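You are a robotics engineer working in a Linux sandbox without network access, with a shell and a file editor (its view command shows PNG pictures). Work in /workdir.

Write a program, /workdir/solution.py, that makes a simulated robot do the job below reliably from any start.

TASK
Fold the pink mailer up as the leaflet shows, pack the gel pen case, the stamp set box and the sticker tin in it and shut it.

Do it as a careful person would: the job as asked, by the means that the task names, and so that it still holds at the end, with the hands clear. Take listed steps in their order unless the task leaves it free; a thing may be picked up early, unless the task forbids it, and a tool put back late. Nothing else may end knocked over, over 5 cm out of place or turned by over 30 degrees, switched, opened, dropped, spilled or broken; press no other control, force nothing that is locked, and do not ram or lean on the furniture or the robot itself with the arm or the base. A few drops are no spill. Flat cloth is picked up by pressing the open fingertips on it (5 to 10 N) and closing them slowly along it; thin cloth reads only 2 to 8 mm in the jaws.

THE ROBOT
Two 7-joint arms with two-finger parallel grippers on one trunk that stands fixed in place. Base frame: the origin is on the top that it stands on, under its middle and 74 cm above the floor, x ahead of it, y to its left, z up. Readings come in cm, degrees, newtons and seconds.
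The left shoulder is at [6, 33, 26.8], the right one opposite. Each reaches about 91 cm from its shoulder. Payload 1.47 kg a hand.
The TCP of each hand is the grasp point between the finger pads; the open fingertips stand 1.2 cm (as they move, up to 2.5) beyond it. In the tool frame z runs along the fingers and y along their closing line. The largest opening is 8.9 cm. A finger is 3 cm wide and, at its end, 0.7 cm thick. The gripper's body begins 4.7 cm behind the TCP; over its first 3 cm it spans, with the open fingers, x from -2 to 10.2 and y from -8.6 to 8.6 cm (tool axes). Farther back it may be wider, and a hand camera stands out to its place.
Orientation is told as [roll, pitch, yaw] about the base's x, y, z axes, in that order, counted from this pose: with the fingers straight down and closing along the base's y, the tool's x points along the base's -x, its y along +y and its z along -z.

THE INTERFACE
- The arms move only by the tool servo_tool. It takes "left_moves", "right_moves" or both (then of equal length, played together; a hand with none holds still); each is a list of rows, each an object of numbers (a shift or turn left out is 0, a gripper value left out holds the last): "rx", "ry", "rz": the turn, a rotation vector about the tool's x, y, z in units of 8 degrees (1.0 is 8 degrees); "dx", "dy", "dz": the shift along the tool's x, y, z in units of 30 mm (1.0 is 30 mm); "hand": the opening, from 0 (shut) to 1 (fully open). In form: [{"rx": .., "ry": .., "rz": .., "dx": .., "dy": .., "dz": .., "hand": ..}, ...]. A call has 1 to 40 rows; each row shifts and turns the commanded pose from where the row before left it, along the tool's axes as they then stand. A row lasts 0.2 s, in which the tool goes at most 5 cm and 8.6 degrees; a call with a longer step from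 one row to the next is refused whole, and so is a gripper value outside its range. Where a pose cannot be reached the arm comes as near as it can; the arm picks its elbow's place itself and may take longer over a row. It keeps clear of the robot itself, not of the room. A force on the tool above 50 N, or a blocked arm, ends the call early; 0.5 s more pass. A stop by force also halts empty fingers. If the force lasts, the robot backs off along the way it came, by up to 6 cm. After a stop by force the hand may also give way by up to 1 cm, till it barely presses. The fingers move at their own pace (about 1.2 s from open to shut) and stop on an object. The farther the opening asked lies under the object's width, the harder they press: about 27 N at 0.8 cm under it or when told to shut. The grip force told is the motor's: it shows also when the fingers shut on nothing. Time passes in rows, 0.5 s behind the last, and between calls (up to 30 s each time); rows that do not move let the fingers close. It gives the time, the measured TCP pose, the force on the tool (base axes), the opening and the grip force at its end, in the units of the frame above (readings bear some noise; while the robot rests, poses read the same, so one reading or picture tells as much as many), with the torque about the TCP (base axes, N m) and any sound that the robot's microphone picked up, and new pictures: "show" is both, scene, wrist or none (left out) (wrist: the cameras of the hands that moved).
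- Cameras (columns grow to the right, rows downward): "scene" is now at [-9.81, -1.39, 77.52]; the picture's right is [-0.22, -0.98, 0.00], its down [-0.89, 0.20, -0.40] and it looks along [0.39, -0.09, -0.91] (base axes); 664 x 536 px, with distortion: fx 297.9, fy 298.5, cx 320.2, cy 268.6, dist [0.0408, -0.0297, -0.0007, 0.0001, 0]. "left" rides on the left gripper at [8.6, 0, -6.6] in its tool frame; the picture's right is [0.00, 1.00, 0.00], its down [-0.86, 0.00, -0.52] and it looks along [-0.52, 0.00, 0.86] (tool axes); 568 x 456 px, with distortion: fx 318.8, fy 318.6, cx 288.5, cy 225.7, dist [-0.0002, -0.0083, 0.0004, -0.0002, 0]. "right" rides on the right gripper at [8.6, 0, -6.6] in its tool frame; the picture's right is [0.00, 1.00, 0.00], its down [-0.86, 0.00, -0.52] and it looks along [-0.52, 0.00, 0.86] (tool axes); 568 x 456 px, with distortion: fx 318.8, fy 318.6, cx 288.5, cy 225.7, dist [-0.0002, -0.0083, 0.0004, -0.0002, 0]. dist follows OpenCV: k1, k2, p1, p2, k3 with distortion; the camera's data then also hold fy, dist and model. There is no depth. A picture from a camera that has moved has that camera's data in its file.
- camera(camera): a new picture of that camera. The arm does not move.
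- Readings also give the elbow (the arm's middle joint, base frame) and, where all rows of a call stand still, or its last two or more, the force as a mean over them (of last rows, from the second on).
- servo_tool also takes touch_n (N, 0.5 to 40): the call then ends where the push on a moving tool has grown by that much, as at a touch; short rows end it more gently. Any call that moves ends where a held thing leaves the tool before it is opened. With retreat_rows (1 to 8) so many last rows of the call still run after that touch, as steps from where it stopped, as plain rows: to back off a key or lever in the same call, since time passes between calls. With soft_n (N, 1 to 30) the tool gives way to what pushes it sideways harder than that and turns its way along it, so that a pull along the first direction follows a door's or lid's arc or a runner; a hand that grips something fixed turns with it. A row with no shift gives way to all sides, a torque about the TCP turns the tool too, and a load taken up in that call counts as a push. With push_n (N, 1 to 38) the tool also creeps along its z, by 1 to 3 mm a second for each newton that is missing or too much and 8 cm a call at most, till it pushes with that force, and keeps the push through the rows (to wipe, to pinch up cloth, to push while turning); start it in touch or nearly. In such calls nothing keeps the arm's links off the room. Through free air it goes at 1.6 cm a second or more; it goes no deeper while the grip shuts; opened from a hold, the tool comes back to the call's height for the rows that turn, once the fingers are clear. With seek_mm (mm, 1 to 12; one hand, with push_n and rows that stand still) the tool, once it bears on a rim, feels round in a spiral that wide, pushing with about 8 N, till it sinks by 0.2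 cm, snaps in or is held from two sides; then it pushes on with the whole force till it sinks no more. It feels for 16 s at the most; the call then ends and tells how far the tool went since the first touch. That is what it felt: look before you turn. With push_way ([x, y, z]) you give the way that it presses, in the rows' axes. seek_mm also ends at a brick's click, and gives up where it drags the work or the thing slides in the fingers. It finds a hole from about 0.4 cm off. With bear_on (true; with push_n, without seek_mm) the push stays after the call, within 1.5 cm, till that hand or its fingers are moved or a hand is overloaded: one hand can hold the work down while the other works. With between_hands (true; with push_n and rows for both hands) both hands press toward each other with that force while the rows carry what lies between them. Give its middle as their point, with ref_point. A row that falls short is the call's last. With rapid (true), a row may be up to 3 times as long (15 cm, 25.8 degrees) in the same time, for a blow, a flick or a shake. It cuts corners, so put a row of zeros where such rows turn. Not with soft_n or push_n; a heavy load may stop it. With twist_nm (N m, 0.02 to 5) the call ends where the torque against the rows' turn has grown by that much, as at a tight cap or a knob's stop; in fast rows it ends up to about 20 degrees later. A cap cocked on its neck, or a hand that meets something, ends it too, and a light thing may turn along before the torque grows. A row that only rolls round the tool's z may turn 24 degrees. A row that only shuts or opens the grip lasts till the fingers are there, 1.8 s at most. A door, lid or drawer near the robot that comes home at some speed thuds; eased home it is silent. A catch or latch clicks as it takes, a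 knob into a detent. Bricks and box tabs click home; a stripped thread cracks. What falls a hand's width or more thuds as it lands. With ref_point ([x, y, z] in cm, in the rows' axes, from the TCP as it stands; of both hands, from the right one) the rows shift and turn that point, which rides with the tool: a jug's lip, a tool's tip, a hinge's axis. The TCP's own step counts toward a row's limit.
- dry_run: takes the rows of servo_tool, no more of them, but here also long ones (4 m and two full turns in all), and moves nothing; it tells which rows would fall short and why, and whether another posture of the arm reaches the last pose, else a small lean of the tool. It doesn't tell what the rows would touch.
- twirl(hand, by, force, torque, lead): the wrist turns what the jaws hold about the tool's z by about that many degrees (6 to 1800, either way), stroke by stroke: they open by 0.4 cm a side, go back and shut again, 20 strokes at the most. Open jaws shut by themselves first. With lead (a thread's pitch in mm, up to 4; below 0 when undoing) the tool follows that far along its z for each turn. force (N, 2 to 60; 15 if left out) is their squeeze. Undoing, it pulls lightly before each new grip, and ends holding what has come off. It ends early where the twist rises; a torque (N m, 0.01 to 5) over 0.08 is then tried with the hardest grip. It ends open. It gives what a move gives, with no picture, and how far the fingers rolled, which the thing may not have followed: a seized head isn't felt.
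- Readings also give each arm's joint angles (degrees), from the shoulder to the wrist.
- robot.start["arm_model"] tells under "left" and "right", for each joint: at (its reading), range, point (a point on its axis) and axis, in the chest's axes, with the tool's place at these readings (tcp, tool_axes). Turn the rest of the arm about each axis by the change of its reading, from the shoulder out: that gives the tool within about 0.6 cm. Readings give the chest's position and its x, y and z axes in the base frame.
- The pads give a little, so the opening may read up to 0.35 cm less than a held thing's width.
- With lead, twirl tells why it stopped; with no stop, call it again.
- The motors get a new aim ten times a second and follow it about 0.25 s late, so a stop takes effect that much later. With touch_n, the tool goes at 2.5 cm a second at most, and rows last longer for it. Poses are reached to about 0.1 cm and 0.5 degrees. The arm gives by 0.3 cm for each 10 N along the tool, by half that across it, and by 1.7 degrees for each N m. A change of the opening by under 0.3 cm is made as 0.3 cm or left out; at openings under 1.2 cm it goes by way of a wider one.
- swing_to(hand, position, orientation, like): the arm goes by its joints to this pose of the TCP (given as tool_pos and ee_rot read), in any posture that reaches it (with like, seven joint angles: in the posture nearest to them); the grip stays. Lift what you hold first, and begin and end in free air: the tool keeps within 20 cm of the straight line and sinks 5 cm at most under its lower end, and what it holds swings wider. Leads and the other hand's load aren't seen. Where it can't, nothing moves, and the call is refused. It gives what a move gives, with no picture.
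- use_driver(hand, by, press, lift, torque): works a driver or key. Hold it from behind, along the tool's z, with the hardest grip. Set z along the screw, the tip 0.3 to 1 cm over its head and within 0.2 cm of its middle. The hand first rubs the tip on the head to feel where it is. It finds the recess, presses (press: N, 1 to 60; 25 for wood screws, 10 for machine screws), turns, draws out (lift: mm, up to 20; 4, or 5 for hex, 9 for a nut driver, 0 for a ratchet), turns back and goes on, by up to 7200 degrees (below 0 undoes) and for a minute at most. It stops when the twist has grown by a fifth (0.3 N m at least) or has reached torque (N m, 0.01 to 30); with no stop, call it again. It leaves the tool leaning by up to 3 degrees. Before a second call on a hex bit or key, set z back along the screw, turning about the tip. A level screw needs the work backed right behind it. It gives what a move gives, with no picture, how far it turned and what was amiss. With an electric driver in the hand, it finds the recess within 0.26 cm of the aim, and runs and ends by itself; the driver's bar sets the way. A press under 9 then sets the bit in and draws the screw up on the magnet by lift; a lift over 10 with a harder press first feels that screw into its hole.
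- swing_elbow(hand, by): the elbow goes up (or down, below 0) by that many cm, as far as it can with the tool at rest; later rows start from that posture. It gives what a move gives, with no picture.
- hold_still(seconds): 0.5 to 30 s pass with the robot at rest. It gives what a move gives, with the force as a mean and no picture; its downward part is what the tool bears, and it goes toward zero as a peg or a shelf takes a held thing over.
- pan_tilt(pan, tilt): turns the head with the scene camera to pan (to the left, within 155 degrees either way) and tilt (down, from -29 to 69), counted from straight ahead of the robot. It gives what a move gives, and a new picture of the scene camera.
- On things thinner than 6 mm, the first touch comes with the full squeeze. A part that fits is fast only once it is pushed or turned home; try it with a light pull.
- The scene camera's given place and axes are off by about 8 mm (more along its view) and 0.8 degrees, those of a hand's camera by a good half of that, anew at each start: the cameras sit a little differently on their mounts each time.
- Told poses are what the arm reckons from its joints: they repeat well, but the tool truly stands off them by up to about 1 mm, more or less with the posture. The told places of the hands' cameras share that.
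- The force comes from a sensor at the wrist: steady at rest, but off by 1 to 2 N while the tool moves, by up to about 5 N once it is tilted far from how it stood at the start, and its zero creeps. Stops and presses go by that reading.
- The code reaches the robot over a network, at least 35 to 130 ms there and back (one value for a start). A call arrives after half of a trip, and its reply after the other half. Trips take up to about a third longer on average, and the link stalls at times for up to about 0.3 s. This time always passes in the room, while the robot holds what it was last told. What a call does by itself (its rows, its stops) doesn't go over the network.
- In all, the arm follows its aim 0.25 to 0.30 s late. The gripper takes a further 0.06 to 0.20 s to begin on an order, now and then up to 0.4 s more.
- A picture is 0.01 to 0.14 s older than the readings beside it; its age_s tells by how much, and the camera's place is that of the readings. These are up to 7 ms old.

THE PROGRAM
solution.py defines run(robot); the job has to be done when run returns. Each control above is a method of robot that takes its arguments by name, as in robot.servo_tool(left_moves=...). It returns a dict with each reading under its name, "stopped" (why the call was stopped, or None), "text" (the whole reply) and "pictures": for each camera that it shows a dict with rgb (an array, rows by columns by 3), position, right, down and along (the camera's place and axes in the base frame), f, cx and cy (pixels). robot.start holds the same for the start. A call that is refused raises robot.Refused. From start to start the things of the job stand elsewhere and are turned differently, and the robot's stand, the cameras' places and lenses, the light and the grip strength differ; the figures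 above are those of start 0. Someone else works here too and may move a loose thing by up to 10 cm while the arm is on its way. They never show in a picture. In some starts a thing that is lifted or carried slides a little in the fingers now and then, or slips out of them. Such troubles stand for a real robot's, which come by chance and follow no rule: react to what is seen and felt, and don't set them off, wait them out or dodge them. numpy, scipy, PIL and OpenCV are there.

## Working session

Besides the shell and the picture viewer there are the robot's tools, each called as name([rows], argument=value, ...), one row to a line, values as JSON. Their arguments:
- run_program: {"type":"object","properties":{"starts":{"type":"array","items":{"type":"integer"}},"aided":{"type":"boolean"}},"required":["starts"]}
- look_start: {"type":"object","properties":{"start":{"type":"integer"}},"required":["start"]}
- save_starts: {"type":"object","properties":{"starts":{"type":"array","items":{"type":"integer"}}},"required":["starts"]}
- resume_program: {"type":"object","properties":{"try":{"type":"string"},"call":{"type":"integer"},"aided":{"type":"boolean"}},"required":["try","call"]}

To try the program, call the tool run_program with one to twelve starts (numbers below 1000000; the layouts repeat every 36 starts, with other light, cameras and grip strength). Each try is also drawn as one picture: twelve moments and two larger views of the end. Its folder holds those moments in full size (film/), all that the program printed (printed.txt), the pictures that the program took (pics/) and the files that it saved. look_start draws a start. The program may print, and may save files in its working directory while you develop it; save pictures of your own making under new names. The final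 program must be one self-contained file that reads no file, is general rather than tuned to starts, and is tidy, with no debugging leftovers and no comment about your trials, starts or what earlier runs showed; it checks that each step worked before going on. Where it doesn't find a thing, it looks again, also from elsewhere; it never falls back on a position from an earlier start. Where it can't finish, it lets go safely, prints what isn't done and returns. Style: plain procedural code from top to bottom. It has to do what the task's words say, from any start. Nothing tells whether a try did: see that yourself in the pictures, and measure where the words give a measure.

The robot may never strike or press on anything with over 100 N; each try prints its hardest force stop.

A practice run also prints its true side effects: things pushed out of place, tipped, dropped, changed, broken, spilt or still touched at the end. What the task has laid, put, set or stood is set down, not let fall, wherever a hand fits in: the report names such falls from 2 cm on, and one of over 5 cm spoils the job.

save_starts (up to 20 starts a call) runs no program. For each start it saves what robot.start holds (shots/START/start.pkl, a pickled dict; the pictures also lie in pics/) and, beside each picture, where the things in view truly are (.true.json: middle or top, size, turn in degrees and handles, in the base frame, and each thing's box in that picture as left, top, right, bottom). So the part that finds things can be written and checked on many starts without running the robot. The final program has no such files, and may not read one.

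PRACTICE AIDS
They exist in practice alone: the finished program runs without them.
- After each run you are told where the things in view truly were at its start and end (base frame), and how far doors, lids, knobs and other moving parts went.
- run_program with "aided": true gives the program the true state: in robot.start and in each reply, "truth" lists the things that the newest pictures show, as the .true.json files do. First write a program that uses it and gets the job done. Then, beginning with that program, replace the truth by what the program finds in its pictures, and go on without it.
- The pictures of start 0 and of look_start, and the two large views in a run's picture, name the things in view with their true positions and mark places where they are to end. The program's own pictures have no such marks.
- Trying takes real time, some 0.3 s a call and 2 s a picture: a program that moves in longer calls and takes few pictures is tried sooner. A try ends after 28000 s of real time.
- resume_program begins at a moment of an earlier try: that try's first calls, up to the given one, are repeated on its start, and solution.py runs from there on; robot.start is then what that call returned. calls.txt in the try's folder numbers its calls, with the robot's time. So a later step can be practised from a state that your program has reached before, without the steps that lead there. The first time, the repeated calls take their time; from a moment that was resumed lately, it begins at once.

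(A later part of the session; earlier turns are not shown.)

```bash
cd /workdir; cat src/d_sight.py; cat dev/dev.py dev/mk.py dev/mock.py dev/off.py
```

```text
# ---------------------------------------------------------------- seeing

MOUNT_DOUBT = np.array([0.4, 0.4, 0.7, 0.45, 0.45, 0.45])


def take_picture(hand):
    picture = dict(STATE['robot'].camera(camera=hand)['pictures'][hand], hand=hand)
    picture['balls'] = np.vstack([robot_balls(h) for h in HANDS])
    return prepared(picture)


def prepared(picture):
    """The picture with its tints (red and blue against green), its pinkness and the part that the robot leaves free."""
    rgb = cv2.GaussianBlur(picture['rgb'].astype(np.float32), (0, 0), 0.7)
    logs = np.log(rgb + 10)
    red, blue = logs[..., 0] - logs[..., 1], logs[..., 2] - logs[..., 1]
    pink = np.clip(np.minimum(red + blue, 2 * (red - blue)), 0, 0.6) * np.clip((rgb[..., 0] - 30) / 35, 0, 1)
    free = np.ones(pink.shape, np.uint8)
    balls = picture['balls']
    depths = apply(inverse(camera_pose(picture)), balls[:, :3])[:, 2]
    for pixel, radius, depth in zip(project(picture, balls[:, :3]), balls[:, 3], depths):
        if depth > 2 * radius:
            cv2.circle(free, tuple(int(c) for c in pixel), int(picture['f'] * radius / depth), 0, -1)
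    return dict(picture, red=red, blue=blue, light=rgb.mean(-1), pink=pink, free=free.astype(np.float32))


def camera_pose(picture, mount=None):
    """The camera's pose: as told, and corrected for the way it sits on its mount."""
    mount = STATE['mount'][picture['hand']] if mount is None else mount
    told = pose(picture['position'], np.column_stack([picture['right'], picture['down'], picture['along']]))
    return told @ pose(mount[:3], Rotation.from_rotvec(mount[3:], degrees=True).as_matrix())


def project(picture, points, mount=None):
    p = apply(inverse(camera_pose(picture, mount)), points)
    x, y = np.moveaxis(p[..., :2] / np.maximum(p[..., 2:], 0.5), -1, 0)
    k1, k2, p1, p2, k3 = picture['dist']
    r2 = np.minimum(x * x + y * y, 2.0)
    gain = 1 + r2 * (k1 + r2 * (k2 + r2 * k3))
    near = r2 < 2.0
    return np.stack([picture['cx'] + picture['f'] * (x * gain + near * (2 * p1 * x * y + p2 * (r2 + 2 * x * x))),
                     picture['cy'] + picture['fy'] * (y * gain + near * (2 * p2 * x * y + p1 * (r2 + 2 * y * y)))], -1)


def sample(image, pixels):
    pixels = np.clip(pixels, -100, 2000).astype(np.float32)
    return cv2.remap(image, pixels[..., 0], pixels[..., 1], cv2.INTER_LINEAR)


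def plane(corner, size, cell, z):
    """The points of a level grid; rows run along x and columns along y."""
    x, y = np.meshgrid(*[c + np.arange(0, s, cell) for c, s in zip(corner, size)], indexing='ij')
    return np.stack([x, y, np.full_like(x, z, float)], -1)


def stencil(outlines, yaw, cell, reach):
    """A mask of outlines turned by an angle, with their origin in its middle."""
    half = int(reach / cell)
    mask = np.zeros((2 * half + 1,) * 2, np.uint8)
    for corners in outlines:
        corners = np.asarray(corners, float)[:, :2] @ turn(Z, yaw)[:2, :2].T / cell + half
        cv2.fillPoly(mask, [np.round(corners[:, ::-1] * 16).astype(np.int32)], 255, cv2.LINE_AA, 4)
    return mask.astype(np.float32) / 255


def correlate(grid, mask):
    return cv2.filter2D(grid.astype(np.float32), -1, mask, borderType=cv2.BORDER_CONSTANT)


def list_rim_points():
    """Points along the panels' edges: the panel's number, the point and one a little outside it."""
    rows = []
    for number, panel in enumerate(PANELS.values()):
        corners = np.array(panel[3], float)
        for a, b in zip(corners, np.roll(corners, -1, 0)):
            out = unit([b[1] - a[1], a[0] - b[0]])
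            out *= np.sign(out @ (a + b - 2 * corners.mean(0)))
            count = int(np.linalg.norm(b - a) / 0.6)
            along = unit(b - a)
            for share in (np.arange(count) + 0.5) / max(count, 1):
                p = a + share * (b - a)
                rows.append([number, *p, CARD / 2, *(p + 0.2 * along), CARD / 2, *(p + 0.2 * out), CARD / 2])
    rows = np.array(rows)
    return rows[:, 0].astype(int), rows[:, 1:].reshape(-1, 3, 3)


RIM_PANEL, RIM_POINTS = list_rim_points()


def rim_points(B, folds):
    poses = (B @ np.array(list(panel_poses(folds).values())))[RIM_PANEL]
    return np.einsum('nij,nkj->nki', poses[:, :3, :3], RIM_POINTS) + poses[:, None, :3, 3]


def silhouette(picture, B, folds, mount=None):
    mask = np.zeros(picture['pink'].shape, np.uint8)
    for name, T in panel_poses(folds).items():
        corners = project(picture, apply(B @ T, [(x, y, CARD / 2) for x, y in PANELS[name][3]]), mount)
        cv2.fillPoly(mask, [np.round(np.clip(corners, -2000, 2000) * 16).astype(np.int32)], 1, cv2.LINE_8, 4)
    return mask.astype(np.float32)


def outline(picture, B, folds, mount=None):
    """The rim points that lie on the model's outline in a picture: their numbers, places, normals and pixels to the cm."""
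    points = rim_points(B, folds)
    at, along, out = np.moveaxis(project(picture, points, mount), 1, 0)
    normal = (along - at)[:, ::-1] * [1, -1]
    normal /= np.linalg.norm(normal, axis=1, keepdims=True) + 1e-9
    normal *= np.sign(np.sum(normal * (out - at), 1, keepdims=True))
    scale = picture['f'] / np.linalg.norm(points[:, 0] - picture['position'], axis=1, keepdims=True)
    across = at[:, None] + normal[:, None] * (scale * [-0.5, 0.3, 0.55, 0.9])[..., None]
    inside = sample(silhouette(picture, B, folds, mount), across) > 0.5
    chosen = np.flatnonzero(inside[:, 0] & ~inside[:, 1:].any(1) & (sample(picture['free'], across).min(1) > 0.99))
    return chosen, at[chosen], normal[chosen], scale[chosen]


def match_edges(picture, B, folds, mount, reach):
    """Pairs the model's outline with pink edges up to a distance away.
    Gives the rim points' numbers, their normals, the edges' places in the picture, and how many were looked for."""
    chosen, at, normal, scale = outline(picture, B, folds, mount)
    if not len(chosen):
        return chosen, normal, at, 0
    steps = np.arange(-int(reach * scale.max()) - 4, int(reach * scale.max()) + 5)
    line = at[:, None] + normal[:, None] * steps[:, None]
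    profile = sample(picture['pink'], line)
    drop = (profile[:, :-4] + profile[:, 1:-3] - profile[:, 3:-1] - profile[:, 4:]) / 2
    steps = steps[2:-2]
    worth = np.minimum(drop, 0.2 + 0.2 * drop) * (1 - 0.5 * (steps / (reach * scale + 1)) ** 2) * (sample(picture['free'], line)[:, 2:-2] > 0.99)
    best = np.clip(np.argmax(worth, 1), 1, len(steps) - 2)
    rows = np.arange(len(best))
    before, peak, after = (drop[rows, best + k] for k in (-1, 0, 1))
    offset = steps[best] + np.clip(0.5 * (after - before) / np.maximum(2 * peak - before - after, 1e-3), -1.5, 1.5)
    good = (peak > 0.13) & (worth[rows, best] > 0.07)
    return chosen[good], normal[good], (at + normal * offset[:, None])[good], len(chosen)


def fit_mailer(pictures, B, folds, loose=(), calibrate=False, reaches=(2.0, 1.2, 0.7, 0.4, 0.3)):
    """Fits the mailer's pose, its loose creases and perhaps the cameras' mounts to the outline in pictures.
    Gives the pose, the creases' angles, the mounts and the share of the outline that agrees."""
    count = 3 + len(loose)
    doubt = np.r_[3.0, 3.0, 10.0, [15.0] * len(loose), np.tile(MOUNT_DOUBT, 2 * calibrate)]
    values = np.r_[np.zeros(count), [m for hand in HANDS for m in STATE['mount'][hand]] * calibrate]

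    def model(values):
        mounts = dict(zip(HANDS, values[count:].reshape(2, 6))) if calibrate else STATE['mount']
        return B @ flat_pose(*values[:3]), dict(folds, **{n: folds.get(n, 0) + v for n, v in zip(loose, values[3:])}), mounts

    def misses(values):
        now, angles, mounts = model(values)
        points = rim_points(now, angles)[:, 0]
        return np.concatenate([np.sum((project(p, points[chosen], mounts[p['hand']]) - edges) * normal, 1)
                               for p, (chosen, normal, edges, _) in zip(pictures, matches)])

    for reach in reaches:
        now, angles, mounts = model(values)
        matches = [match_edges(p, now, angles, mounts[p['hand']], reach) for p in pictures]
        for _ in range(3):
            miss = misses(values)
            J = np.array([misses(values + 0.01 * e) - miss for e in np.eye(len(values))]).T / 0.01
            weight = 0.4 / (1 + (miss / (4.0 * reach)) ** 2) ** 2
            values = values - np.linalg.solve(J.T * weight @ J + np.diag(doubt ** -2), J.T * weight @ miss + values / doubt ** 2)
    looked = sum(m[3] for m in matches)
    STATE['last'] = matches, misses(values)
    return (*model(values), np.sum(np.abs(misses(values)) < 2.0) / max(looked, 40))


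def search_mailer(picture, B, folds):
    """The pose near B at which the mailer's outline best parts pink from the rest of a picture."""
    chosen = outline(picture, B, folds)[0]
    if not len(chosen):
        return B
    points = rim_points(np.eye(4), folds)[chosen]
    frames = np.array([B @ flat_pose(x, y, yaw) for x in np.arange(-12, 13, 1.5) for y in np.arange(-12, 13, 1.5) for yaw in range(-42, 43, 7)])
    inner, outer = (sample(np.minimum(picture['pink'], 0.3), project(picture, carried(frames, points[:, 0] + k * (points[:, 2] - points[:, 0]))))
                    for k in (-5, 5))
    return frames[np.argmax(np.mean(inner - outer, 1))]


# ---------------------------------------------------------------- the map of the table

MAP_CORNER, MAP_SIZE = np.array([-20.0, -110.0]), (120, 220)
BLANK_OUTLINES = [panel[3] for panel in PANELS.values()]


def map_layers(pictures):
    """Per square centimetre of the table's plane: whether it is seen, pink, dark or of the table's colour."""
    grid = plane(MAP_CORNER - 0.25, MAP_SIZE, 0.5, 0.0)
    nearest = np.full(grid.shape[:2], np.inf)
    layers = np.zeros(grid.shape[:2] + (4,), np.float32)
    for picture in pictures:
        pixels = project(picture, grid)
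        red, blue, light, pink, free = (sample(picture[name], pixels) for name in ('red', 'blue', 'light', 'pink', 'free'))
        seen = free > 0.99
        bright = np.percentile(light[seen], 90)
        plain = seen & (light > 0.6 * bright) & (pink < 0.2)
        table = (np.hypot(red - np.median(red[plain]), 0.7 * (blue - np.median(blue[plain]))) < 0.11) & (light > 0.35 * bright)
        distance = np.where(seen, np.linalg.norm(grid - picture['position'], axis=-1), np.inf)
        layers[distance < nearest] = np.stack([seen, pink > 0.25, light < 0.3 * bright, table], -1)[distance < nearest]
        nearest = np.minimum(nearest, distance)
    return np.moveaxis(cv2.resize(layers, MAP_SIZE[::-1], interpolation=cv2.INTER_AREA), -1, 0)


def find_blank(pictures):
    """The flat blank's rough pose in the pictures, or None."""
    seen, pink, dark, table = map_layers(pictures)
    best = 0, None
    for yaw in range(-180, 180, 4):
        inner = stencil(BLANK_OUTLINES, yaw, 1.0, 35)
        around = cv2.dilate(inner, np.ones((5, 5))) - inner
        score = (correlate(pink - (seen - pink), inner) - correlate(pink, around)) / inner.sum()
        cell = np.unravel_index(np.argmax(score), score.shape)
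        if score[cell] > best[0]:
            best = score[cell], flat_pose(*(MAP_CORNER + cell), yaw)
    STATE['score'] = best[0]
    return best[1] if best[0] > 0.4 else None


# ---------------------------------------------------------------- the things to pack

# Their length, width and height, and their tint (red, blue) against the table.
ITEMS = {'gel pen case': ((13.5, 4.0, 1.6), (-0.75, 0.0)),
         'stamp set box': ((9.5, 4.8, 1.7), (0.0, -0.7)),
         'sticker tin': ((7.0, 4.5, 1.6), (0.1, 0.45))}
BOARD = 0.6


def oblong(length, width):
    return both_halves([(length / 2, width / 2), (-length / 2, width / 2)])


def find_item(picture, name, corner, size, cell, base=BOARD, yaws=range(0, 180, 6)):
    """Looks in a part of the table for an item's white label in its coloured rim. Gives how well it fits, and its pose."""
    (length, width, height), tint = ITEMS[name]
    pixels = project(picture, plane(corner, size, cell, base + height))
    red, blue, light, free = (sample(picture[layer], pixels) for layer in ('red', 'blue', 'light', 'free'))
    tints = np.stack([red - 0.11, blue + 0.16], -1)
    along, aside = tints @ unit(tint), np.abs(tints @ unit([-tint[1], tint[0]]))
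    colour = np.clip((along - 1.5 * np.maximum(aside - 0.12, 0)) / np.linalg.norm(tint), 0, 1) * free
    white = np.clip(1.3 - np.linalg.norm(tints, axis=-1) / np.linalg.norm(tint), 0, 1) * np.clip(light / 90, 0, 1) * free
    scores = []
    for yaw in yaws:
        whole, label, halo = (stencil([oblong(*s)], yaw, cell, length / 2 + 2) for s in (
            (length, width), (0.72 * length, 0.56 * width), (length + 3, width + 3)))
        rim, halo = (whole - label) / np.sum(whole - label), (halo - whole) / np.sum(halo - whole)
        label /= label.sum()
        scores.append(np.minimum(correlate(colour, rim - 0.6 * label - 0.4 * halo), correlate(white, label - 0.4 * rim)) * 0.5
                      + correlate(colour, rim - 0.6 * label - 0.4 * halo) * 0.5)
    scores = np.array(scores)
    k, i, j = np.unravel_index(np.argmax(scores), scores.shape)
    return scores[k, i, j], flat_pose(corner[0] + i * cell, corner[1] + j * cell, yaws[k], base)



import builtins, pickle, time as _time
_log = open('log.txt', 'w')
NCALL = [0]
def note(*a):
    if TAPE: return
    builtins.print(f"[{STATE['reply'].get('time', 0):.0f}s c{NCALL[0]}]", *a, file=_log, flush=True)
TRACED = ('raise_front', 'raise_back', 'fold_ears', 'take_ears', 'roll_side', 'take_side', 'bend_lid_back', 'pack_item', 'shut', 'fold_wing', 'close_lid', 'drag')
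REPLAY = None; WATCH = (); TAPE = []; STAGE = ['']
def _pack(out):
    if isinstance(out, dict) and out.get('pictures'):
        return dict(out, pictures={k: dict(p, rgb=cv2.imencode('.png', p['rgb'])[1].tobytes()) for k, p in out['pictures'].items()})
    return out
def _unpack(out):
    if isinstance(out, dict) and out.get('pictures'):
        return dict(out, pictures={k: dict(p, rgb=cv2.imdecode(np.frombuffer(p['rgb'], np.uint8), 1)) for k, p in out['pictures'].items()})
    return out
def _record(n, out):
    with open('tape.pkl', 'ab') as f: pickle.dump((n, out), f)
class Spy:
    def __init__(s, r): s.r = r; s.Refused = r.Refused; s.start = r.start
    def __getattr__(s, n):
        f = getattr(s.r, n)
        def g(**k):
            while TAPE and TAPE[0][0] == 'peek': _record(*TAPE.pop(0)); NCALL[0] += 1
            NCALL[0] += 1
            if TAPE:
                m, out = TAPE.pop(0); assert m == n, (m, n, NCALL); _record(m, out); out = _unpack(out)
                if not TAPE: builtins.print('--- live', NCALL[0], STATE['reply']['time'], s.r.start.get('time'), file=_log, flush=True)
                if isinstance(out, str): raise s.Refused(out)
            else:
                try: out = f(**k)
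                except s.Refused as why: _record(n, str(why)); raise
                _record(n, _pack(out))
            if n == 'camera': STATE['truth'] = out.get('truth', [])
            return out
        return g
def begin(robot):
    start = robot.start
    if REPLAY:
        import glob
        with open(glob.glob(f'/workdir/runs/{REPLAY[0]}*/tape.pkl')[0], 'rb') as f: TAPE.extend(pickle.load(f) for _ in range(REPLAY[1] + 1))
        start = _unpack(TAPE.pop(0)[1])
    _record('start', _pack(start))
    STATE['robot'] = Spy(robot); STATE['reply'] = start
    load_arms(start)
    STATE['aim'] = {h: (measured(h), opening(h)) for h in HANDS}
def peek(tag='', camera='scene'):
    if TAPE: return
    NCALL[0] += 1; STATE['truth'] = STATE['robot'].r.camera(camera=camera).get('truth', []); _record('peek', None)
    B = STATE['box']; s = ' ' + tag
    for h in HANDS:
        p = apply(inverse(B) @ measured(h), [0, 0, tip_length(opening(h))]); f = B[:3, :3].T @ force(h)
        s += f' {h[0].upper()}({p[0]:.1f} {p[1]:.1f} {p[2]:.2f} w{opening(h):.1f} F {f[0]:.0f} {f[1]:.0f} {f[2]:.0f})'
    note(s, _off(B), *[f'{_short(k)}={v:.{1 if k in ("front", "back") else 0}f}' for k, v in sorted(true_folds().items()) if abs(v - STATE['folds'].get(k, 0)) > 2.5 or k in ('front', 'back')])
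_move_hands = move_hands
def move_hands(ways, *a, **k):
    if TAPE or STAGE[-1] not in WATCH: return _move_hands(ways, *a, **k)
    for targets in zip(*ways.values()):
        ok = _move_hands({h: [t] for h, t in zip(ways, targets)}, *a, **k); peek()
        if not ok: return False
    return True
def true_folds():
    out = {}
    for t in STATE.get('truth', []):
        if 'now' in t:
            n = t['name'][12:].replace('left', '#').replace('right', 'left').replace('#', 'right')
            for a, b in (('front wall', 'front'), ('back wall', 'back'), ('tuck flap', 'tuck'), ('outer wall', 'outer'), ('inner wall', 'inner'), ('wall top', 'top'), ('lid wing', 'wing')): n = n.replace(a, b)
            out[n] = t['now']
    return out
_short = lambda k: "".join(w[0] for w in k.split()) if " " in k else k
def _off(B, name='pink mailer', turn_=90):
    m = next((t for t in STATE.get('truth', []) if t['name'] == name), None)
    if not m: return '?'
    c = apply(inverse(B), m['centre']); return f"({c[0]:.1f} {c[1]:.1f} z{m['centre'][2]:.1f} y{(m['yaw']-turn_-yaw_of(B)+90)%180-90:.0f} t{m['tilt']})"
def check_item(name, I, off): note('  item fit', round(STATE['fit'], 2), 'off', round(off, 1), 'true at', _off(I, name, 0))
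_take = take_picture
def take_picture(hand):
    p = _take(hand); q = {k: v for k, v in p.items() if k not in ('rgb', 'red', 'blue', 'light', 'pink', 'free')}
    import sys; fr = sys._getframe(1); names = []
    while fr and len(names) < 4: names.append(f'{fr.f_code.co_name}'); fr = fr.f_back
    q.update(png=cv2.imencode('.png', p['rgb'])[1].tobytes(), tag='<'.join(n for n in names if n not in ('look', '_look', 'check')), call=NCALL[0], truth=STATE['truth'], folds=true_folds(), box=STATE.get('box'), guess=dict(STATE['folds']), mount=dict(STATE['mount']))
    with open('shots.pkl', 'ab') as f: pickle.dump(q, f)
    return p
_look = look
def look(hand, loose=(), picture=None):
    before = STATE['box']; ok = _look(hand, loose, picture); d = inverse(before) @ STATE['box']; tf = true_folds()
    note(f"look {hand[0]} {'ok' if ok else 'BAD'} {STATE['share']:.2f} moved({d[0,3]:.1f} {d[1,3]:.1f} {yaw_of(d):.0f})", *[f"{_short(n)}={STATE['folds'].get(n, 0):.0f}" for n in loose], '| true', _off(STATE['box']),
         *[f'{_short(k)}={v:.0f}' for k, v in tf.items() if k in loose or abs(v - STATE['folds'].get(k, 0)) > 4])
    return ok
def _traced(name):
    f = globals()[name]
    def g(*a, **k):
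        note('==', name, *[x for x in a if isinstance(x, str)]); STAGE.append(name)
        try: return f(*a, **k)
        finally: STAGE.pop()
    globals()[name] = g
for _n in TRACED: 
    if _n in globals(): _traced(_n)
# mk.py [RUN:CALL] [watch=a,b] [files] : joins src and dev helpers into solution.py
import sys, glob
src = ''.join(open(f).read() for f in sorted(glob.glob('../src/*.py'))+['dev.py'])
for a in sys.argv[1:]:
    if a.startswith('watch='): src += f'WATCH = {tuple(a[6:].split(","))!r}\n'
    elif ':' in a: src += f'REPLAY = ({a.split(":")[0]!r}, {a.split(":")[1]})\n'
    else: src += open(a).read()
open('../solution.py', 'w').write(src); compile(src, 'solution.py', 'exec')
# a kinematic stand-in for the robot: catches Python errors and shows stretches and gaps
import sys
from q0 import *
import off
G=vars(off)
class Mock:
    class Refused(Exception): pass
    def __init__(s,st):
        s.T={h:measured(h) for h in HANDS}; s.w={h:8.88 for h in HANDS}; s.t=0; s.st=st; s.worst={}
    def out(s):
        r=dict(s.st,stopped=None,text='heard click click',time=s.t)
        for h in HANDS:
            r[h+'_tool_pos']=s.T[h][:3,3].copy(); r[h+'_ee_rot']=Rotation.from_matrix(s.T[h][:3,:3]@TOOL_DOWN).as_euler('xyz',degrees=True)
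            r[h+'_gripper_width']=max(s.w[h],s.floor()); j=np.array(s.st[h+'_joint angles']); j[6]=SIDE[h]*wrist_roll(h,s.T[h]); r[h+'_joint angles']=j
        return r
    def floor(s):
        fr=sys._getframe(); 
        while fr:
            n=fr.f_code.co_name
            if n in('pick','put'): return ITEMS[fr.f_locals['name']][0][1]
            if n in('roll_side','take_side'): return 1.0
            fr=fr.f_back
        return .3
    def stage(s):
        fr=sys._getframe(); n=[]
        while fr: n.append(fr.f_code.co_name); fr=fr.f_back
        return '.'.join([x for x in n[::-1] if x not in('<module>','run','fold_tray','move','move_hands','follow','nudge','servo_tool','stage','see','pack','pack_item','travel','go_to')][:2])
    def see(s):
        W={}
        for h in HANDS:
            b=hand_balls(s.w[h]); W[h]=np.c_[apply(s.T[h],b[:,:3]),b[:,3]]; L=stretch(h,s.T[h])
            for k,v in (('far',LONGEST+1.5-L),('near',L-SHORTEST+.5),('roll',(172-abs(wrist_roll(h,s.T[h])))/5),('col',(column_gap(W[h])-W[h][:,3]).min()-2)):
                if v<0: key=(s.stage(),h[0],k); s.worst[key]=min(s.worst.get(key,0),v)
        a,b=W.values(); v=(np.linalg.norm(a[:,None,:3]-b[None,:,:3],axis=-1)-a[:,3:]-b[:,3]).min()-1
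        if v<0: key=(s.stage(),'-','hands'); s.worst[key]=min(s.worst.get(key,0),v)
    def servo_tool(s,left_moves=None,right_moves=None,**k):
        n=len(left_moves or right_moves); assert n<=40
        for i in range(n):
            for h,m in (('left',left_moves),('right',right_moves)):
                if m:
                    r=m[i]; d=np.array([r.get(c,0) for c in('dx','dy','dz')])*3; a=np.array([r.get(c,0) for c in('rx','ry','rz')])*8
                    assert np.linalg.norm(d)<=5 and np.linalg.norm(a)<=8.6
                    s.T[h]=s.T[h]@pose(d,Rotation.from_rotvec(a,degrees=True).as_matrix()); s.w[h]=r.get('hand',s.w[h]/FULL)*FULL
            s.see()
        s.t+=.2*n+.6; return s.out()
    def hold_still(s,seconds): s.t+=seconds; return s.out()
    def swing_to(s,hand,position,orientation,like):
        s.T[hand]=pose(position,Rotation.from_euler('xyz',orientation,degrees=True).as_matrix()@TOOL_DOWN); s.t+=5; return s.out()
LOG=[]
G.update(note=lambda *a:LOG.append(a),check_item=lambda *a:0,take_picture=lambda h:None,look=lambda *a,**k:True,spot_item=lambda *a:0.0,press_down=lambda h,f:nudge(h,-.5*Z))
def fake_survey():
    for h in HANDS: swing(h,sided(h,[fingers_at([42,36,45],tool_axes(Z*cos(25)-X*sin(25),X))])[0]); STATE['aim'][h]=aim(h)[0],0.0
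def fake_calibrate(lead):
    for h in (lead,OTHER[lead]):
        for way in (LOOKOUT,OVERLOOK,LOOKOUT): go_to(h,way)
def fake_begin(robot): STATE['robot']=robot; STATE['aim']={h:(measured(h),8.88) for h in HANDS}
G.update(survey=fake_survey,calibrate=fake_calibrate,begin=fake_begin)
for i in map(int,sys.argv[1:]):
    STATE['box']=setup(i); STATE['folds']={}; LOG.clear(); m=Mock(STATE['reply']); b0=f(STATE['box'])
    run(m)
    print(i,b0,'->',f(STATE['box']),f'{m.t:.0f}s',''.join(a[1][0] for a in LOG if a[0]=='  with'),''.join(str(a[1]) if len(a)>1 else 'H' for a in LOG if 'cross' in a[0]),'; '.join(f'{" ".join(k)} {v:.0f}' for k,v in m.worst.items()),[a for a in LOG if a[0]=='TROUBLE'],flush=True)
# offline helpers
import sys, glob, time; sys.path.insert(0,'/workdir/dev')
import numpy as np, cv2
def note(*a): print(*a)
for f in sorted(glob.glob('/workdir/src/*.py')): exec(open(f).read())
from sh import load, sheet
STATE['mount']={h:np.zeros(6) for h in HANDS}
def old(s):
    if 'balls' in s: return prepared(s)
    cam=pose(s['position'],np.column_stack([s['right'],s['down'],s['along']]))
    T,w=s['aim'][s['hand']]; b=hand_balls(w); y=33*SIDE[s['hand']]
    balls=np.vstack([np.c_[apply(T,b[:,:3]),b[:,3]]]+[[[6,q,z,6.5] for z in range(0,30,4)] for q in(33,-33)])
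    return prepared(dict(s,balls=balls))
def tr(s,n='pink mailer'):
    return next((t for t in s['truth'] if t['name']==n),None)
def tbox(s):
    m=tr(s); return flat_pose(*m['centre'][:2],m['yaw']%180-90) if m else None
def err(B,T):
    d=inverse(T)@B; return f'({d[0,3]:5.2f} {d[1,3]:5.2f} {yaw_of(d):4.1f})'
def overlay(p,B,folds,reach=0.4):
    im=p['rgb'].copy(); im[p['free']<.5]=im[p['free']<.5]//2+np.uint8([0,0,70])
    for n,T in panel_poses(folds).items():
        cv2.polylines(im,[np.clip(project(p,apply(B@T,[(x,y,.15) for x,y in PANELS[n][3]]))*16,-3e4,3e4).astype(np.int32)],True,(0,255,255),1,cv2.LINE_AA,4)
    for e in match_edges(p,B,folds,None,reach)[2]: cv2.circle(im,(int(e[0]+.5),int(e[1]+.5)),1,(255,255,0),-1)
    return im
```

```bash
cd /workdir; ls runs | tail -20; ls runs/055_start5 runs/055_start5/film | head -60; cat runs/055_start5/log.txt
```

```text
046_start29
046_start3
046_start30
046_start6
046_start7
047_start14
048_start37
049_start37
050_start37
051_start37
052_start37
053_start37
054_start2
054_start37
055_start2
055_start37
055_start5
055_start8
056_start37
057_start37
runs/055_start5:
calls.txt
film
film.png
log.txt
pics
printed.txt
shots.pkl
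solution.py
tape.pkl

runs/055_start5/film:
00_0s.png
01_27s.png
02_52s.png
03_77s.png
04_103s.png
05_132s.png
06_187s.png
07_235s.png
08_294s.png
09_369s.png
10_458s.png
11_540s.png
[31s c13] look r ok 0.73 moved(-0.3 -0.0 -0) | true (0.0 -0.2 z0.2 y1 t0)
[34s c15] look r ok 0.71 moved(0.4 -0.1 0) | true (-0.4 -0.2 z0.2 y0 t0)
[38s c17] look l ok 0.83 moved(-0.4 0.3 0) | true (-0.1 -0.4 z0.2 y0 t0)
[42s c19] look l ok 0.89 moved(-0.4 -0.3 -0) | true (0.3 -0.1 z0.2 y1 t0)
[42s c19] calibrated 4 0.95 {'left': array([-0.2, -0.3,  0.2,  0.2,  0.4, -0.4]), 'right': array([-0. ,  0.3,  0.5,  0.1,  0.4, -0.1])}
[42s c19] == raise_front right
[49s c22] look r ok 0.95 moved(-0.1 -0.0 0) | true (0.0 -0.1 z0.2 y0 t0)
[56s c29] look r ok 0.94 moved(0.0 -0.2 -0) | true (0.0 -0.1 z0.2 y0 t0)
[64s c35] stopped: stopped in row 6 (left hand): the force on the tool passed its limit at 50 N (the readings are from after the stop); the commanded pose is now the measured one
[86s c46] look r ok 0.97 moved(-0.4 -0.2 -1) | true (-0.1 0.0 z0.2 y0 t0)
[89s c48] look r ok 0.94 moved(-0.0 0.0 0) | true (-0.1 -0.0 z0.2 y0 t0)
[93s c50] look l ok 0.96 moved(0.0 -0.0 -0) | true (-0.1 0.0 z0.2 y0 t0)
[96s c52] look l ok 0.95 moved(0.0 -0.0 -0) | true (-0.1 0.0 z0.2 y0 t0)
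[96s c52] calibrated 4 0.95 {'left': array([-0.3, -0.3,  0.2,  0.1,  0.4, -0.3]), 'right': array([ 0. ,  0.3,  0.5,  0.1,  0.3, -0. ])}
[96s c52] == raise_front right
[103s c55] look r ok 0.95 moved(-0.1 -0.0 0) | true (-0.0 0.0 z0.2 y0 t0)
[109s c61] look r ok 0.92 moved(-0.0 -0.4 -0) | true (0.0 -0.0 z0.2 y0 t0)
[126s c72] plan tuck 8 [array([ 41., -21.,  -2.])] (np.float64(1.258505747976789), np.float64(0.03756690123947537))
[135s c74] == raise_back right
[138s c77] look l ok 0.97 moved(0.3 -0.4 0) | true (-0.2 -0.2 z0.2 y-0 t0)
[169s c89] look l ok 0.95 moved(-0.1 0.0 0) back=65 | true (-0.2 -0.1 z0.2 y-0 t0) back=66
[169s c89] plan inner 0 [] (np.float64(0.0), np.float64(0.05670121049583084))
[169s c89] == fold_ears left
[196s c97] look l ok 0.92 moved(0.1 0.0 0) back=79 | true (-0.3 -0.1 z0.2 y-0 t0) back=79
[196s c97] == take_ears left
[211s c108]   pressed 12 -0.18
[216s c111] look r ok 0.87 moved(-0.1 -0.1 -1) back=89 | true (-0.2 -0.1 z0.2 y1 t0) back=86
[216s c111] == bend_lid_back right
[227s c116] look r ok 0.87 moved(-0.2 -0.1 -0) lid=-26 | true (-0.1 0.1 z0.2 y0 t0) back=85 lid=-21
[227s c116] == fold_ears right
[248s c123] look r ok 0.85 moved(-0.0 -0.0 -1) lid=-25 | true (-0.2 0.2 z0.2 y1 t0) lid=-20
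[248s c123] == roll_side right
[276s c139] side right width 1.64 clicks 2
[276s c139] == take_side right
[289s c148] look l ok 0.91 moved(0.7 0.4 0) lid=-22 | true (-0.1 -0.2 z0.2 y-1 t0) lid=-20
[289s c148] == roll_side left
[317s c165] side left width 0.96 clicks 2
[320s c167] look l ok 0.88 moved(0.1 -0.1 -1) lid=-20 | true (-0.2 -0.2 z0.2 y0 t0) lid=-20
[323s c169] == pack_item gel pen case
[323s c169]   with right
[330s c170]   cross low 1
[336s c172]   item fit 0.72 off 1.0 true at (-0.1 -0.0 z1.4 y1 t0)
[338s c174]   item fit 0.73 off 0.1 true at (-0.1 0.0 z1.4 y1 t0)
[343s c178]   grip 3.96
[345s c179]   cross low 1
[355s c182]   put True 3.96 [ 0. -0.  1.]
[359s c186] look r ok 0.81 moved(-0.8 0.2 1) lid=-9 | true (0.1 -0.2 z0.2 y-0 t0) lid=-20
[359s c186]   item fit 0.74 off 0.6 true at (-0.1 0.0 z1.1 y-1 t0)
[359s c186]   in box [ 0.9 -0.2 89.5]
[359s c186] == pack_item stamp set box
[359s c186]   with right
[359s c186]   cross low 1
[364s c188]   item fit 0.73 off 1.4 true at (-0.1 -0.0 z1.5 y0 t0)
[366s c190]   item fit 0.7 off 0.1 true at (-0.2 0.0 z1.5 y0 t0)
[371s c194]   grip 4.8
[373s c195] stopped: stopped in row 5 (right hand): the held thing left the tool; the commanded pose is now the measured one
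[373s c195]   pick failed [ 0.  1. -1.]
[377s c197]   with right
[377s c197]   cross low 0
[378s c199]   item fit 0.73 off 0.7 true at (0.0 -0.0 z1.5 y1 t0)
[380s c201]   item fit 0.68 off 0.1 true at (-0.1 0.1 z1.5 y1 t0)
[385s c205]   grip 4.8
[387s c206]   cross low 1
[395s c209]   put True 4.8 [ 0. -0.  2.]
[400s c213] look r ok 0.85 moved(-0.4 -0.0 -0) lid=-18 | true (0.2 -0.2 z0.2 y-0 t0) lid=-22
[400s c213]   item fit 0.85 off 0.5 true at (-0.3 -0.0 z2.8 y0 t0)
[400s c213]   in box [ 0.4 -0.  89.8]
[400s c213] == pack_item sticker tin
[400s c213]   with right
[400s c213]   cross low 0
[404s c215]   item fit 0.73 off 0.9 true at (-0.1 0.0 z1.4 y2 t0)
[406s c217]   item fit 0.71 off 0.0 true at (-0.1 0.0 z1.4 y2 t0)
[411s c221]   grip 4.48
[413s c222]   cross low 1
[420s c225]   put True 4.48 [ 0.  0. -1.]
[424s c229] look r ok 0.84 moved(-0.0 -0.0 0) lid=-17 | true (0.2 -0.1 z0.2 y-0 t0) lid=-22
[424s c229]   item fit 0.74 off 0.5 true at (-0.1 -0.1 z4.4 y2 t0)
[424s c229]   in box [ 0.2 -0.1 87.8]
[424s c229] == shut right
[436s c233] look r ok 0.87 moved(0.3 -0.2 -0) lid=-22 | true (-0.1 0.1 z0.2 y-0 t0)
[446s c240] look l ok 0.99 moved(0.2 0.2 0) lid=-22 | true (-0.2 -0.1 z0.2 y-0 t0)
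[446s c240] == fold_wing left
[460s c245] look l ok 0.95 moved(0.0 0.0 -0) lid=-19 lw=97 | true (-0.2 -0.1 z0.2 y-0 t0)
[478s c256] look r ok 0.85 moved(-0.1 -0.3 -0) lid=-18 | true (-0.2 0.1 z0.2 y-0 t0) lid=-18
[478s c256] == fold_wing right
[491s c261] look r ok 0.86 moved(0.1 -0.1 0) lid=-25 rw=97 | true (-0.2 0.0 z0.2 y-1 t0) lid=-11 rw=100
[536s c275] look r ok 0.96 moved(-0.2 -0.2 -1) lid=90 | true (-0.2 0.1 z0.2 y-0 t0) lid=92
```

View /workdir/runs/055_start5/film.png

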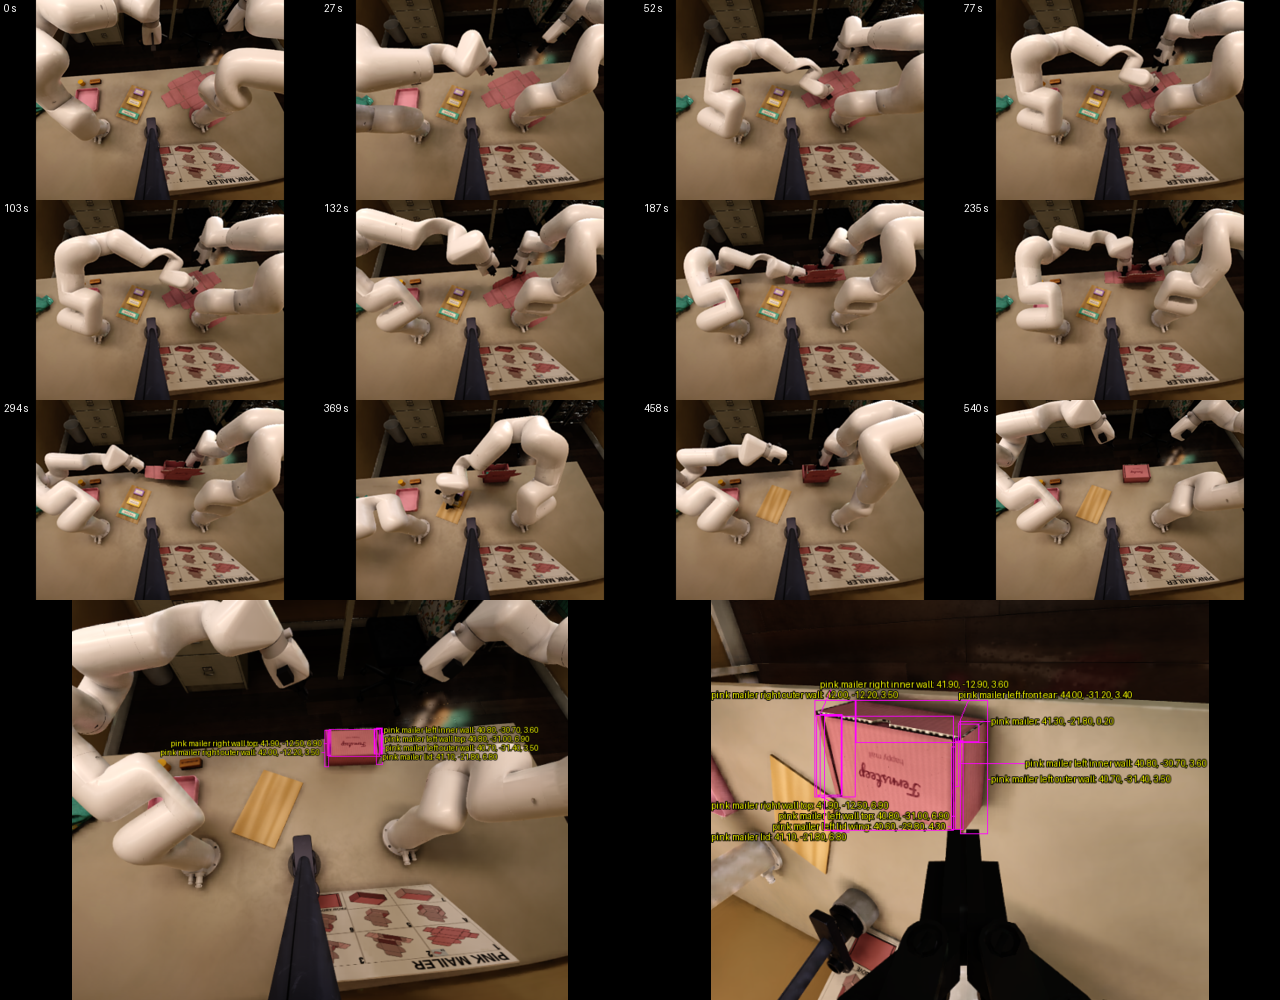

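```bash
cd /workdir; cat runs/055_start37/log.txt | tail -40; echo; sed -n 8,40p runs/055_start2/log.txt; echo; sed -n 8,40p runs/055_start8/log.txt; cat dev/x1.py; cat runs/057_start37/log.txt
```

```text
[290s c152]   with right
[290s c152]   cross low 0
[294s c154]   item fit 0.68 off 0.9 true at (-0.1 -0.0 z1.5 y0 t0)
[296s c156]   item fit 0.67 off 0.1 true at (-0.2 -0.1 z1.5 y0 t0)
[301s c160]   grip 4.81
[303s c161]   cross low 0
[310s c164]   put True 4.81 [ 1.  0. -0.]
[314s c168] look r ok 0.86 moved(-0.4 -0.0 -0) lid=-18 | true (0.1 -0.1 z0.2 y0 t0) lid=-21 rt=80
[314s c168]   item fit 0.78 off 0.3 true at (-0.1 0.1 z2.8 y0 t0)
[314s c168]   in box [ 0.5 -0.1 90. ]
[314s c168] == pack_item sticker tin
[314s c168]   with right
[314s c168]   cross low 0
[318s c170]   item fit 0.75 off 1.2 true at (-0.1 -0.0 z1.4 y0 t0)
[320s c172]   item fit 0.61 off 3.1 true at (-0.2 0.5 z1.4 y1 t0)
[320s c172]   pick failed [ 0.  0. -0.]
[323s c174]   with right
[323s c174]   cross low 0
[324s c176]   item fit 0.75 off 8.5 true at (-0.0 0.2 z1.4 y-1 t0)
[324s c176]   with right
[324s c176]   cross low 0
[325s c178]   item fit 0.76 off 0.1 true at (-0.0 0.1 z1.4 y-1 t0)
[327s c180]   item fit 0.75 off 0.1 true at (-0.1 -0.0 z1.4 y-1 t0)
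[332s c184]   grip 4.49
[334s c185]   cross low 0
[341s c188]   put True 4.49 [ 0.  0. -1.]
[346s c192] look r ok 0.87 moved(-0.0 -0.0 -0) lid=-18 | true (0.1 -0.1 z0.2 y0 t0) lid=-21 rt=80
[346s c192]   item fit 0.76 off 0.1 true at (-0.1 -0.0 z4.4 y0 t0)
[346s c192]   in box [ 0.3 -0.  90. ]
[346s c192] == shut right
[356s c196] look r ok 0.92 moved(0.3 -0.2 -0) lid=-22 | true (-0.2 0.0 z0.2 y0 t0) rt=80 ri=99
[367s c203] look l ok 0.97 moved(0.2 0.1 -0) lid=-21 | true (-0.1 -0.0 z0.2 y0 t0) ri=99 rt=80
[367s c203] == fold_wing left
[380s c208] look l ok 0.92 moved(-0.1 -0.0 -0) lid=-13 lw=97 | true (-0.1 -0.0 z0.2 y1 t0) ri=100 rt=80
[397s c219] look r ok 0.87 moved(0.1 -0.2 0) lid=-13 | true (-0.1 0.1 z0.2 y0 t0) lid=-13
[397s c219] == fold_wing right
[410s c224] look r ok 0.55 moved(4.4 -1.0 26) lid=6 rw=97 | true (-0.1 0.0 z0.2 y1 t0) rw=5 lid=3
[453s c238] look r BAD 0.00 moved(0.0 0.0 0) lid=90 | true (10.5 -0.5 z-73.8 y83 t0)
[455s c240] look r BAD 0.18 moved(0.0 0.0 0) lid=90 | true (10.5 -0.5 z-73.8 y83 t0)
[455s c240] TROUBLE the mailer is not to be seen as it should be

[53s c28] look r ok 0.96 moved(0.0 -0.0 0) | true (0.0 0.1 z0.2 y-0 t0)
[69s c39] plan tuck 7 [array([ 39., -11.,  -7.])] (np.float64(0.9485281374238572), np.float64(0.005959256160474463))
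[78s c41] == raise_back right
[80s c44] look l ok 0.96 moved(0.1 -0.4 0) | true (-0.1 0.0 z0.2 y-0 t0)
[114s c57] look l ok 0.96 moved(-0.2 0.0 -0) back=67 | true (-0.0 0.1 z0.2 y-0 t0) back=67
[114s c57] plan inner 0 [] (np.float64(0.0), np.float64(0.005432957464246464))
[114s c57] == fold_ears left
[141s c65] look l ok 0.92 moved(0.0 0.0 0) back=78 | true (-0.0 -0.0 z0.2 y-0 t0) back=78
[141s c65] == take_ears left
[155s c75]   pressed 10 -0.07
[160s c78] look r ok 0.88 moved(0.1 -0.2 -1) back=87 | true (-0.2 -0.0 z0.2 y0 t0) back=85
[160s c78] == bend_lid_back right
[173s c83] look r ok 0.89 moved(-0.3 -0.1 -1) lid=-24 | true (-0.1 -0.1 z0.2 y1 t0) lid=-21
[173s c83] == fold_ears right
[193s c90] look r ok 0.92 moved(-0.1 0.1 -1) lid=-24 | true (-0.1 0.0 z0.2 y0 t0) lid=-21
[193s c90] == roll_side right
[220s c106] side right width 1.0 clicks 2
[220s c106] == take_side right
[232s c115] look l ok 0.93 moved(0.4 0.1 0) lid=-22 | true (-0.0 -0.0 z0.2 y0 t0) lid=-20
[232s c115] == roll_side left
[260s c132] side left width 0.95 clicks 2
[261s c134] look l ok 0.90 moved(0.1 -0.2 -1) lid=-13 | true (0.1 0.2 z0.3 y0 t1) lid=-20
[264s c136] == pack_item gel pen case
[264s c136]   with right
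[271s c137]   cross low 1
[275s c138] short: right 27.3 [175.5 -61.3 -93.3 102.1 -60.3  80.9  53.8] ['right hand out of reach, approached as far as the arm can: row 16 (row 16: joint 1 at its end (1 is at the shoulder); short by 2.9 cm and 9.0 degrees)', "right joints allow a turn about the tool's z of: [120.0, -230.0]"]
[275s c138]   with right
[275s c138]   cross low 0
[276s c139] short: right 27.1 [175.6 -64.1 -91.3 101.7 -62.8  83.3  54.5] ['right hand out of reach, approached as far as the arm can: row 2 (row 2: joint 1 at its end (1 is at the shoulder); short by 2.7 cm and 8.0 degrees)', "right joints allow a turn about the tool's z of: [120.0, -230.0]"]
[276s c139]   with right
[276s c139]   cross low 0
[277s c140] short: right 27.1 [175.5 -62.9 -92.1 102.1 -61.8  82.1  54.1] ['right hand out of reach, approached as far as the arm can: row 2 (row 2: joint 1 at its end (1 is at the shoulder); short by 2.8 cm and 8.0 degrees)', "right joints allow a turn about the tool's z of: [120.0, -230.0]"]
[277s c140]   with right

[52s c28] look r ok 0.94 moved(0.1 -0.1 -0) | true (-0.0 -0.1 z0.2 y-0 t0)
[68s c39] plan tuck 7 [array([ 40., -16.,  -5.])] (np.float64(0.9292528739883944), np.float64(0.019928299392400685))
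[76s c41] == raise_back right
[78s c44] look l ok 0.96 moved(0.1 -0.2 0) | true (-0.1 -0.1 z0.2 y-0 t0)
[110s c56] look l ok 0.93 moved(-0.0 -0.0 0) back=66 | true (-0.1 -0.1 z0.2 y-0 t0) back=66
[110s c56] plan inner 0 [] (np.float64(0.0), np.float64(0.004962228195331297))
[110s c56] == fold_ears left
[136s c64] look l ok 0.79 moved(-0.0 0.2 -0) back=81 | true (-0.1 -0.2 z0.4 y-0 t1) back=78
[136s c64] == take_ears left
[150s c76]   pressed 14 -0.04
[155s c79] look r ok 0.89 moved(0.2 -0.1 -0) back=86 | true (-0.1 -0.0 z0.2 y-0 t0) back=81
[155s c79] == bend_lid_back right
[166s c84] look r ok 0.91 moved(-0.2 -0.1 -0) lid=-25 | true (-0.1 -0.1 z0.2 y0 t0) back=80 lid=-18
[166s c84] == fold_ears right
[185s c91] look r ok 0.94 moved(-0.0 -0.0 0) lid=-24 | true (0.0 0.1 z0.2 y0 t0) back=80 lid=-18
[185s c91] == roll_side right
[211s c107] side right width 0.92 clicks 0
[211s c107] == take_side right
[215s c110] stopped: stopped in row 3 (right hand): the force on the tool passed its limit at 51 N (the readings are from after the stop); the commanded pose is now the measured one
[215s c110] TROUBLE the right hand could not go its way
def bend_lid_back(hand):
    for x in (0, -3, -4.6, -5.2, -5.8, -6.4, -7, -7.7, -8.4):
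        follow(hand, pokes([(x + 0.6, 13 - max(0, -x - 6.5) * 0.6, 12.5)])); wait(0.5); peek()
    follow(hand, pokes([(-3, 13, 12.5)])); peek()
    follow(hand, pokes([(-3, 19, 12.5), (-12, 19, 12.5), (-12, 13, 12.5)])); peek()
    for x in (-9, -8.3, -7.6, -7, -6.3, -5.6, -5):
        follow(hand, pokes([(x - 0.6, 13, 12.5)])); wait(0.5); peek()
    follow(hand, pokes([(-10, 13, 12.5)])); peek()
    raise Trouble('end')
--- live 77 154.0 154.1
[154s c77] look r ok 0.92 moved(0.2 -0.3 0) back=88 | true (-0.1 0.1 z0.2 y1 t0) back=84
[172s c80]   L(-0.2 9.3 1.23 w0.3 F 0.4 0 0) R(0.6 -12.9 12.51 w0.0 F 2.9 -1 1) (-0.1 0.1 z0.2 y-0 t0) back=84.1 front=85.5
[174s c83]   L(-0.2 9.3 1.23 w0.3 F 0.4 0 0) R(-2.4 -13.0 12.48 w0.0 F 2.9 -0 1) (-0.1 0.1 z0.2 y-0 t0) back=84.1 front=85.5
[176s c86]   L(-0.2 9.3 1.23 w0.3 F 0.4 -0 0) R(-4.0 -12.9 12.44 w0.0 F 2.8 -0 1) (-0.1 0.1 z0.2 y-0 t0) back=84.1 front=85.5
[178s c89]   L(-0.2 9.3 1.23 w0.3 F 0.3 0 1) R(-4.6 -12.9 12.44 w0.0 F 2.9 -0 1) (-0.1 0.1 z0.2 y-0 t0) back=84.1 front=85.4
[180s c92]   L(-0.2 9.3 1.23 w0.3 F -0.0 0 0) R(-5.2 -13.0 12.46 w0.0 F 2.9 -1 1) (-0.1 0.1 z0.2 y-0 t0) back=84.1 front=85.4
[181s c95]   L(-0.2 9.3 1.24 w0.3 F -0.0 0 1) R(-5.8 -13.0 12.48 w0.0 F 3.2 -1 1) (-0.2 0.0 z0.2 y-0 t0) back=84.1 front=85.4 rw=-3
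[183s c98]   L(-0.2 9.3 1.24 w0.3 F -0.4 0 1) R(-6.4 -12.7 12.43 w0.0 F 3.5 -1 1) (-0.3 0.0 z0.2 y-1 t0) back=84.0 front=85.3 rw=-4
[185s c101]   L(-0.2 9.2 1.25 w0.3 F -0.9 0 1) R(-7.1 -12.2 12.46 w0.0 F 4.1 -1 1) (-0.5 0.0 z0.2 y-2 t0) back=83.9 front=85.3 lid=-3 rw=-7
[187s c104]   L(-0.2 9.3 1.26 w0.4 F -1.1 1 2) R(-7.8 -11.9 12.47 w0.0 F 4.3 -2 1) (-0.7 0.0 z0.2 y-3 t0) back=83.8 front=85.2 lid=-4 rw=-9
[188s c106]   L(-0.1 9.3 1.27 w0.3 F 0.3 1 1) R(-3.0 -12.9 12.46 w0.0 F 3.0 -1 1) (-0.2 0.0 z0.2 y-0 t0) back=83.6 front=85.0
[190s c108]   L(-0.2 9.3 1.28 w0.3 F 0.0 -0 1) R(-12.0 -12.9 12.48 w0.0 F 2.8 -1 1) (-0.1 0.1 z0.2 y-0 t0) back=83.6 front=85.0
[192s c111]   L(-0.2 9.3 1.27 w0.3 F -0.8 1 3) R(-9.6 -13.0 12.43 w0.0 F 2.7 -1 1) (-0.1 0.1 z0.2 y-0 t0) back=83.6 front=84.9
[194s c114]   L(-0.2 9.3 1.28 w0.3 F -0.0 0 1) R(-8.9 -12.9 12.51 w0.0 F 2.7 -0 1) (-0.1 0.1 z0.2 y1 t0) back=83.6 front=84.9
[196s c117]   L(-0.2 9.3 1.27 w0.3 F 0.6 1 2) R(-8.2 -12.9 12.53 w0.0 F 2.4 -1 1) (0.0 0.1 z0.2 y1 t0) back=83.6 front=84.9 rw=4
[198s c120]   L(-0.1 9.3 1.28 w0.3 F 1.0 -0 2) R(-7.6 -13.0 12.51 w0.0 F 1.9 -1 1) (0.1 0.1 z0.2 y2 t0) back=83.6 front=84.9 lid=3 rw=6
[200s c123]   L(-0.1 9.3 1.28 w0.3 F 1.9 0 2) R(-6.9 -13.0 12.52 w0.0 F 1.7 -1 1) (0.2 0.1 z0.2 y2 t0) back=83.6 front=84.9 lid=5 rw=9
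[202s c126]   L(-0.1 9.3 1.27 w0.4 F 1.9 0 2) R(-6.3 -13.0 12.53 w0.0 F 1.3 -1 1) (0.3 0.1 z0.2 y3 t0) back=83.7 front=85.0 lid=6 rw=12
[204s c129]   L(-0.1 9.3 1.28 w0.4 F 2.3 1 2) R(-5.7 -13.0 12.52 w0.0 F 1.2 -1 1) (0.4 0.1 z0.2 y4 t0) back=83.8 front=85.0 lid=8 rw=14
[205s c131]   L(-0.2 9.2 1.26 w0.3 F 0.4 0 4) R(-10.0 -13.0 12.49 w0.0 F 3.1 -0 1) (0.0 0.1 z0.2 y1 t0) back=83.8 front=85.0
[205s c131] TROUBLE end
```

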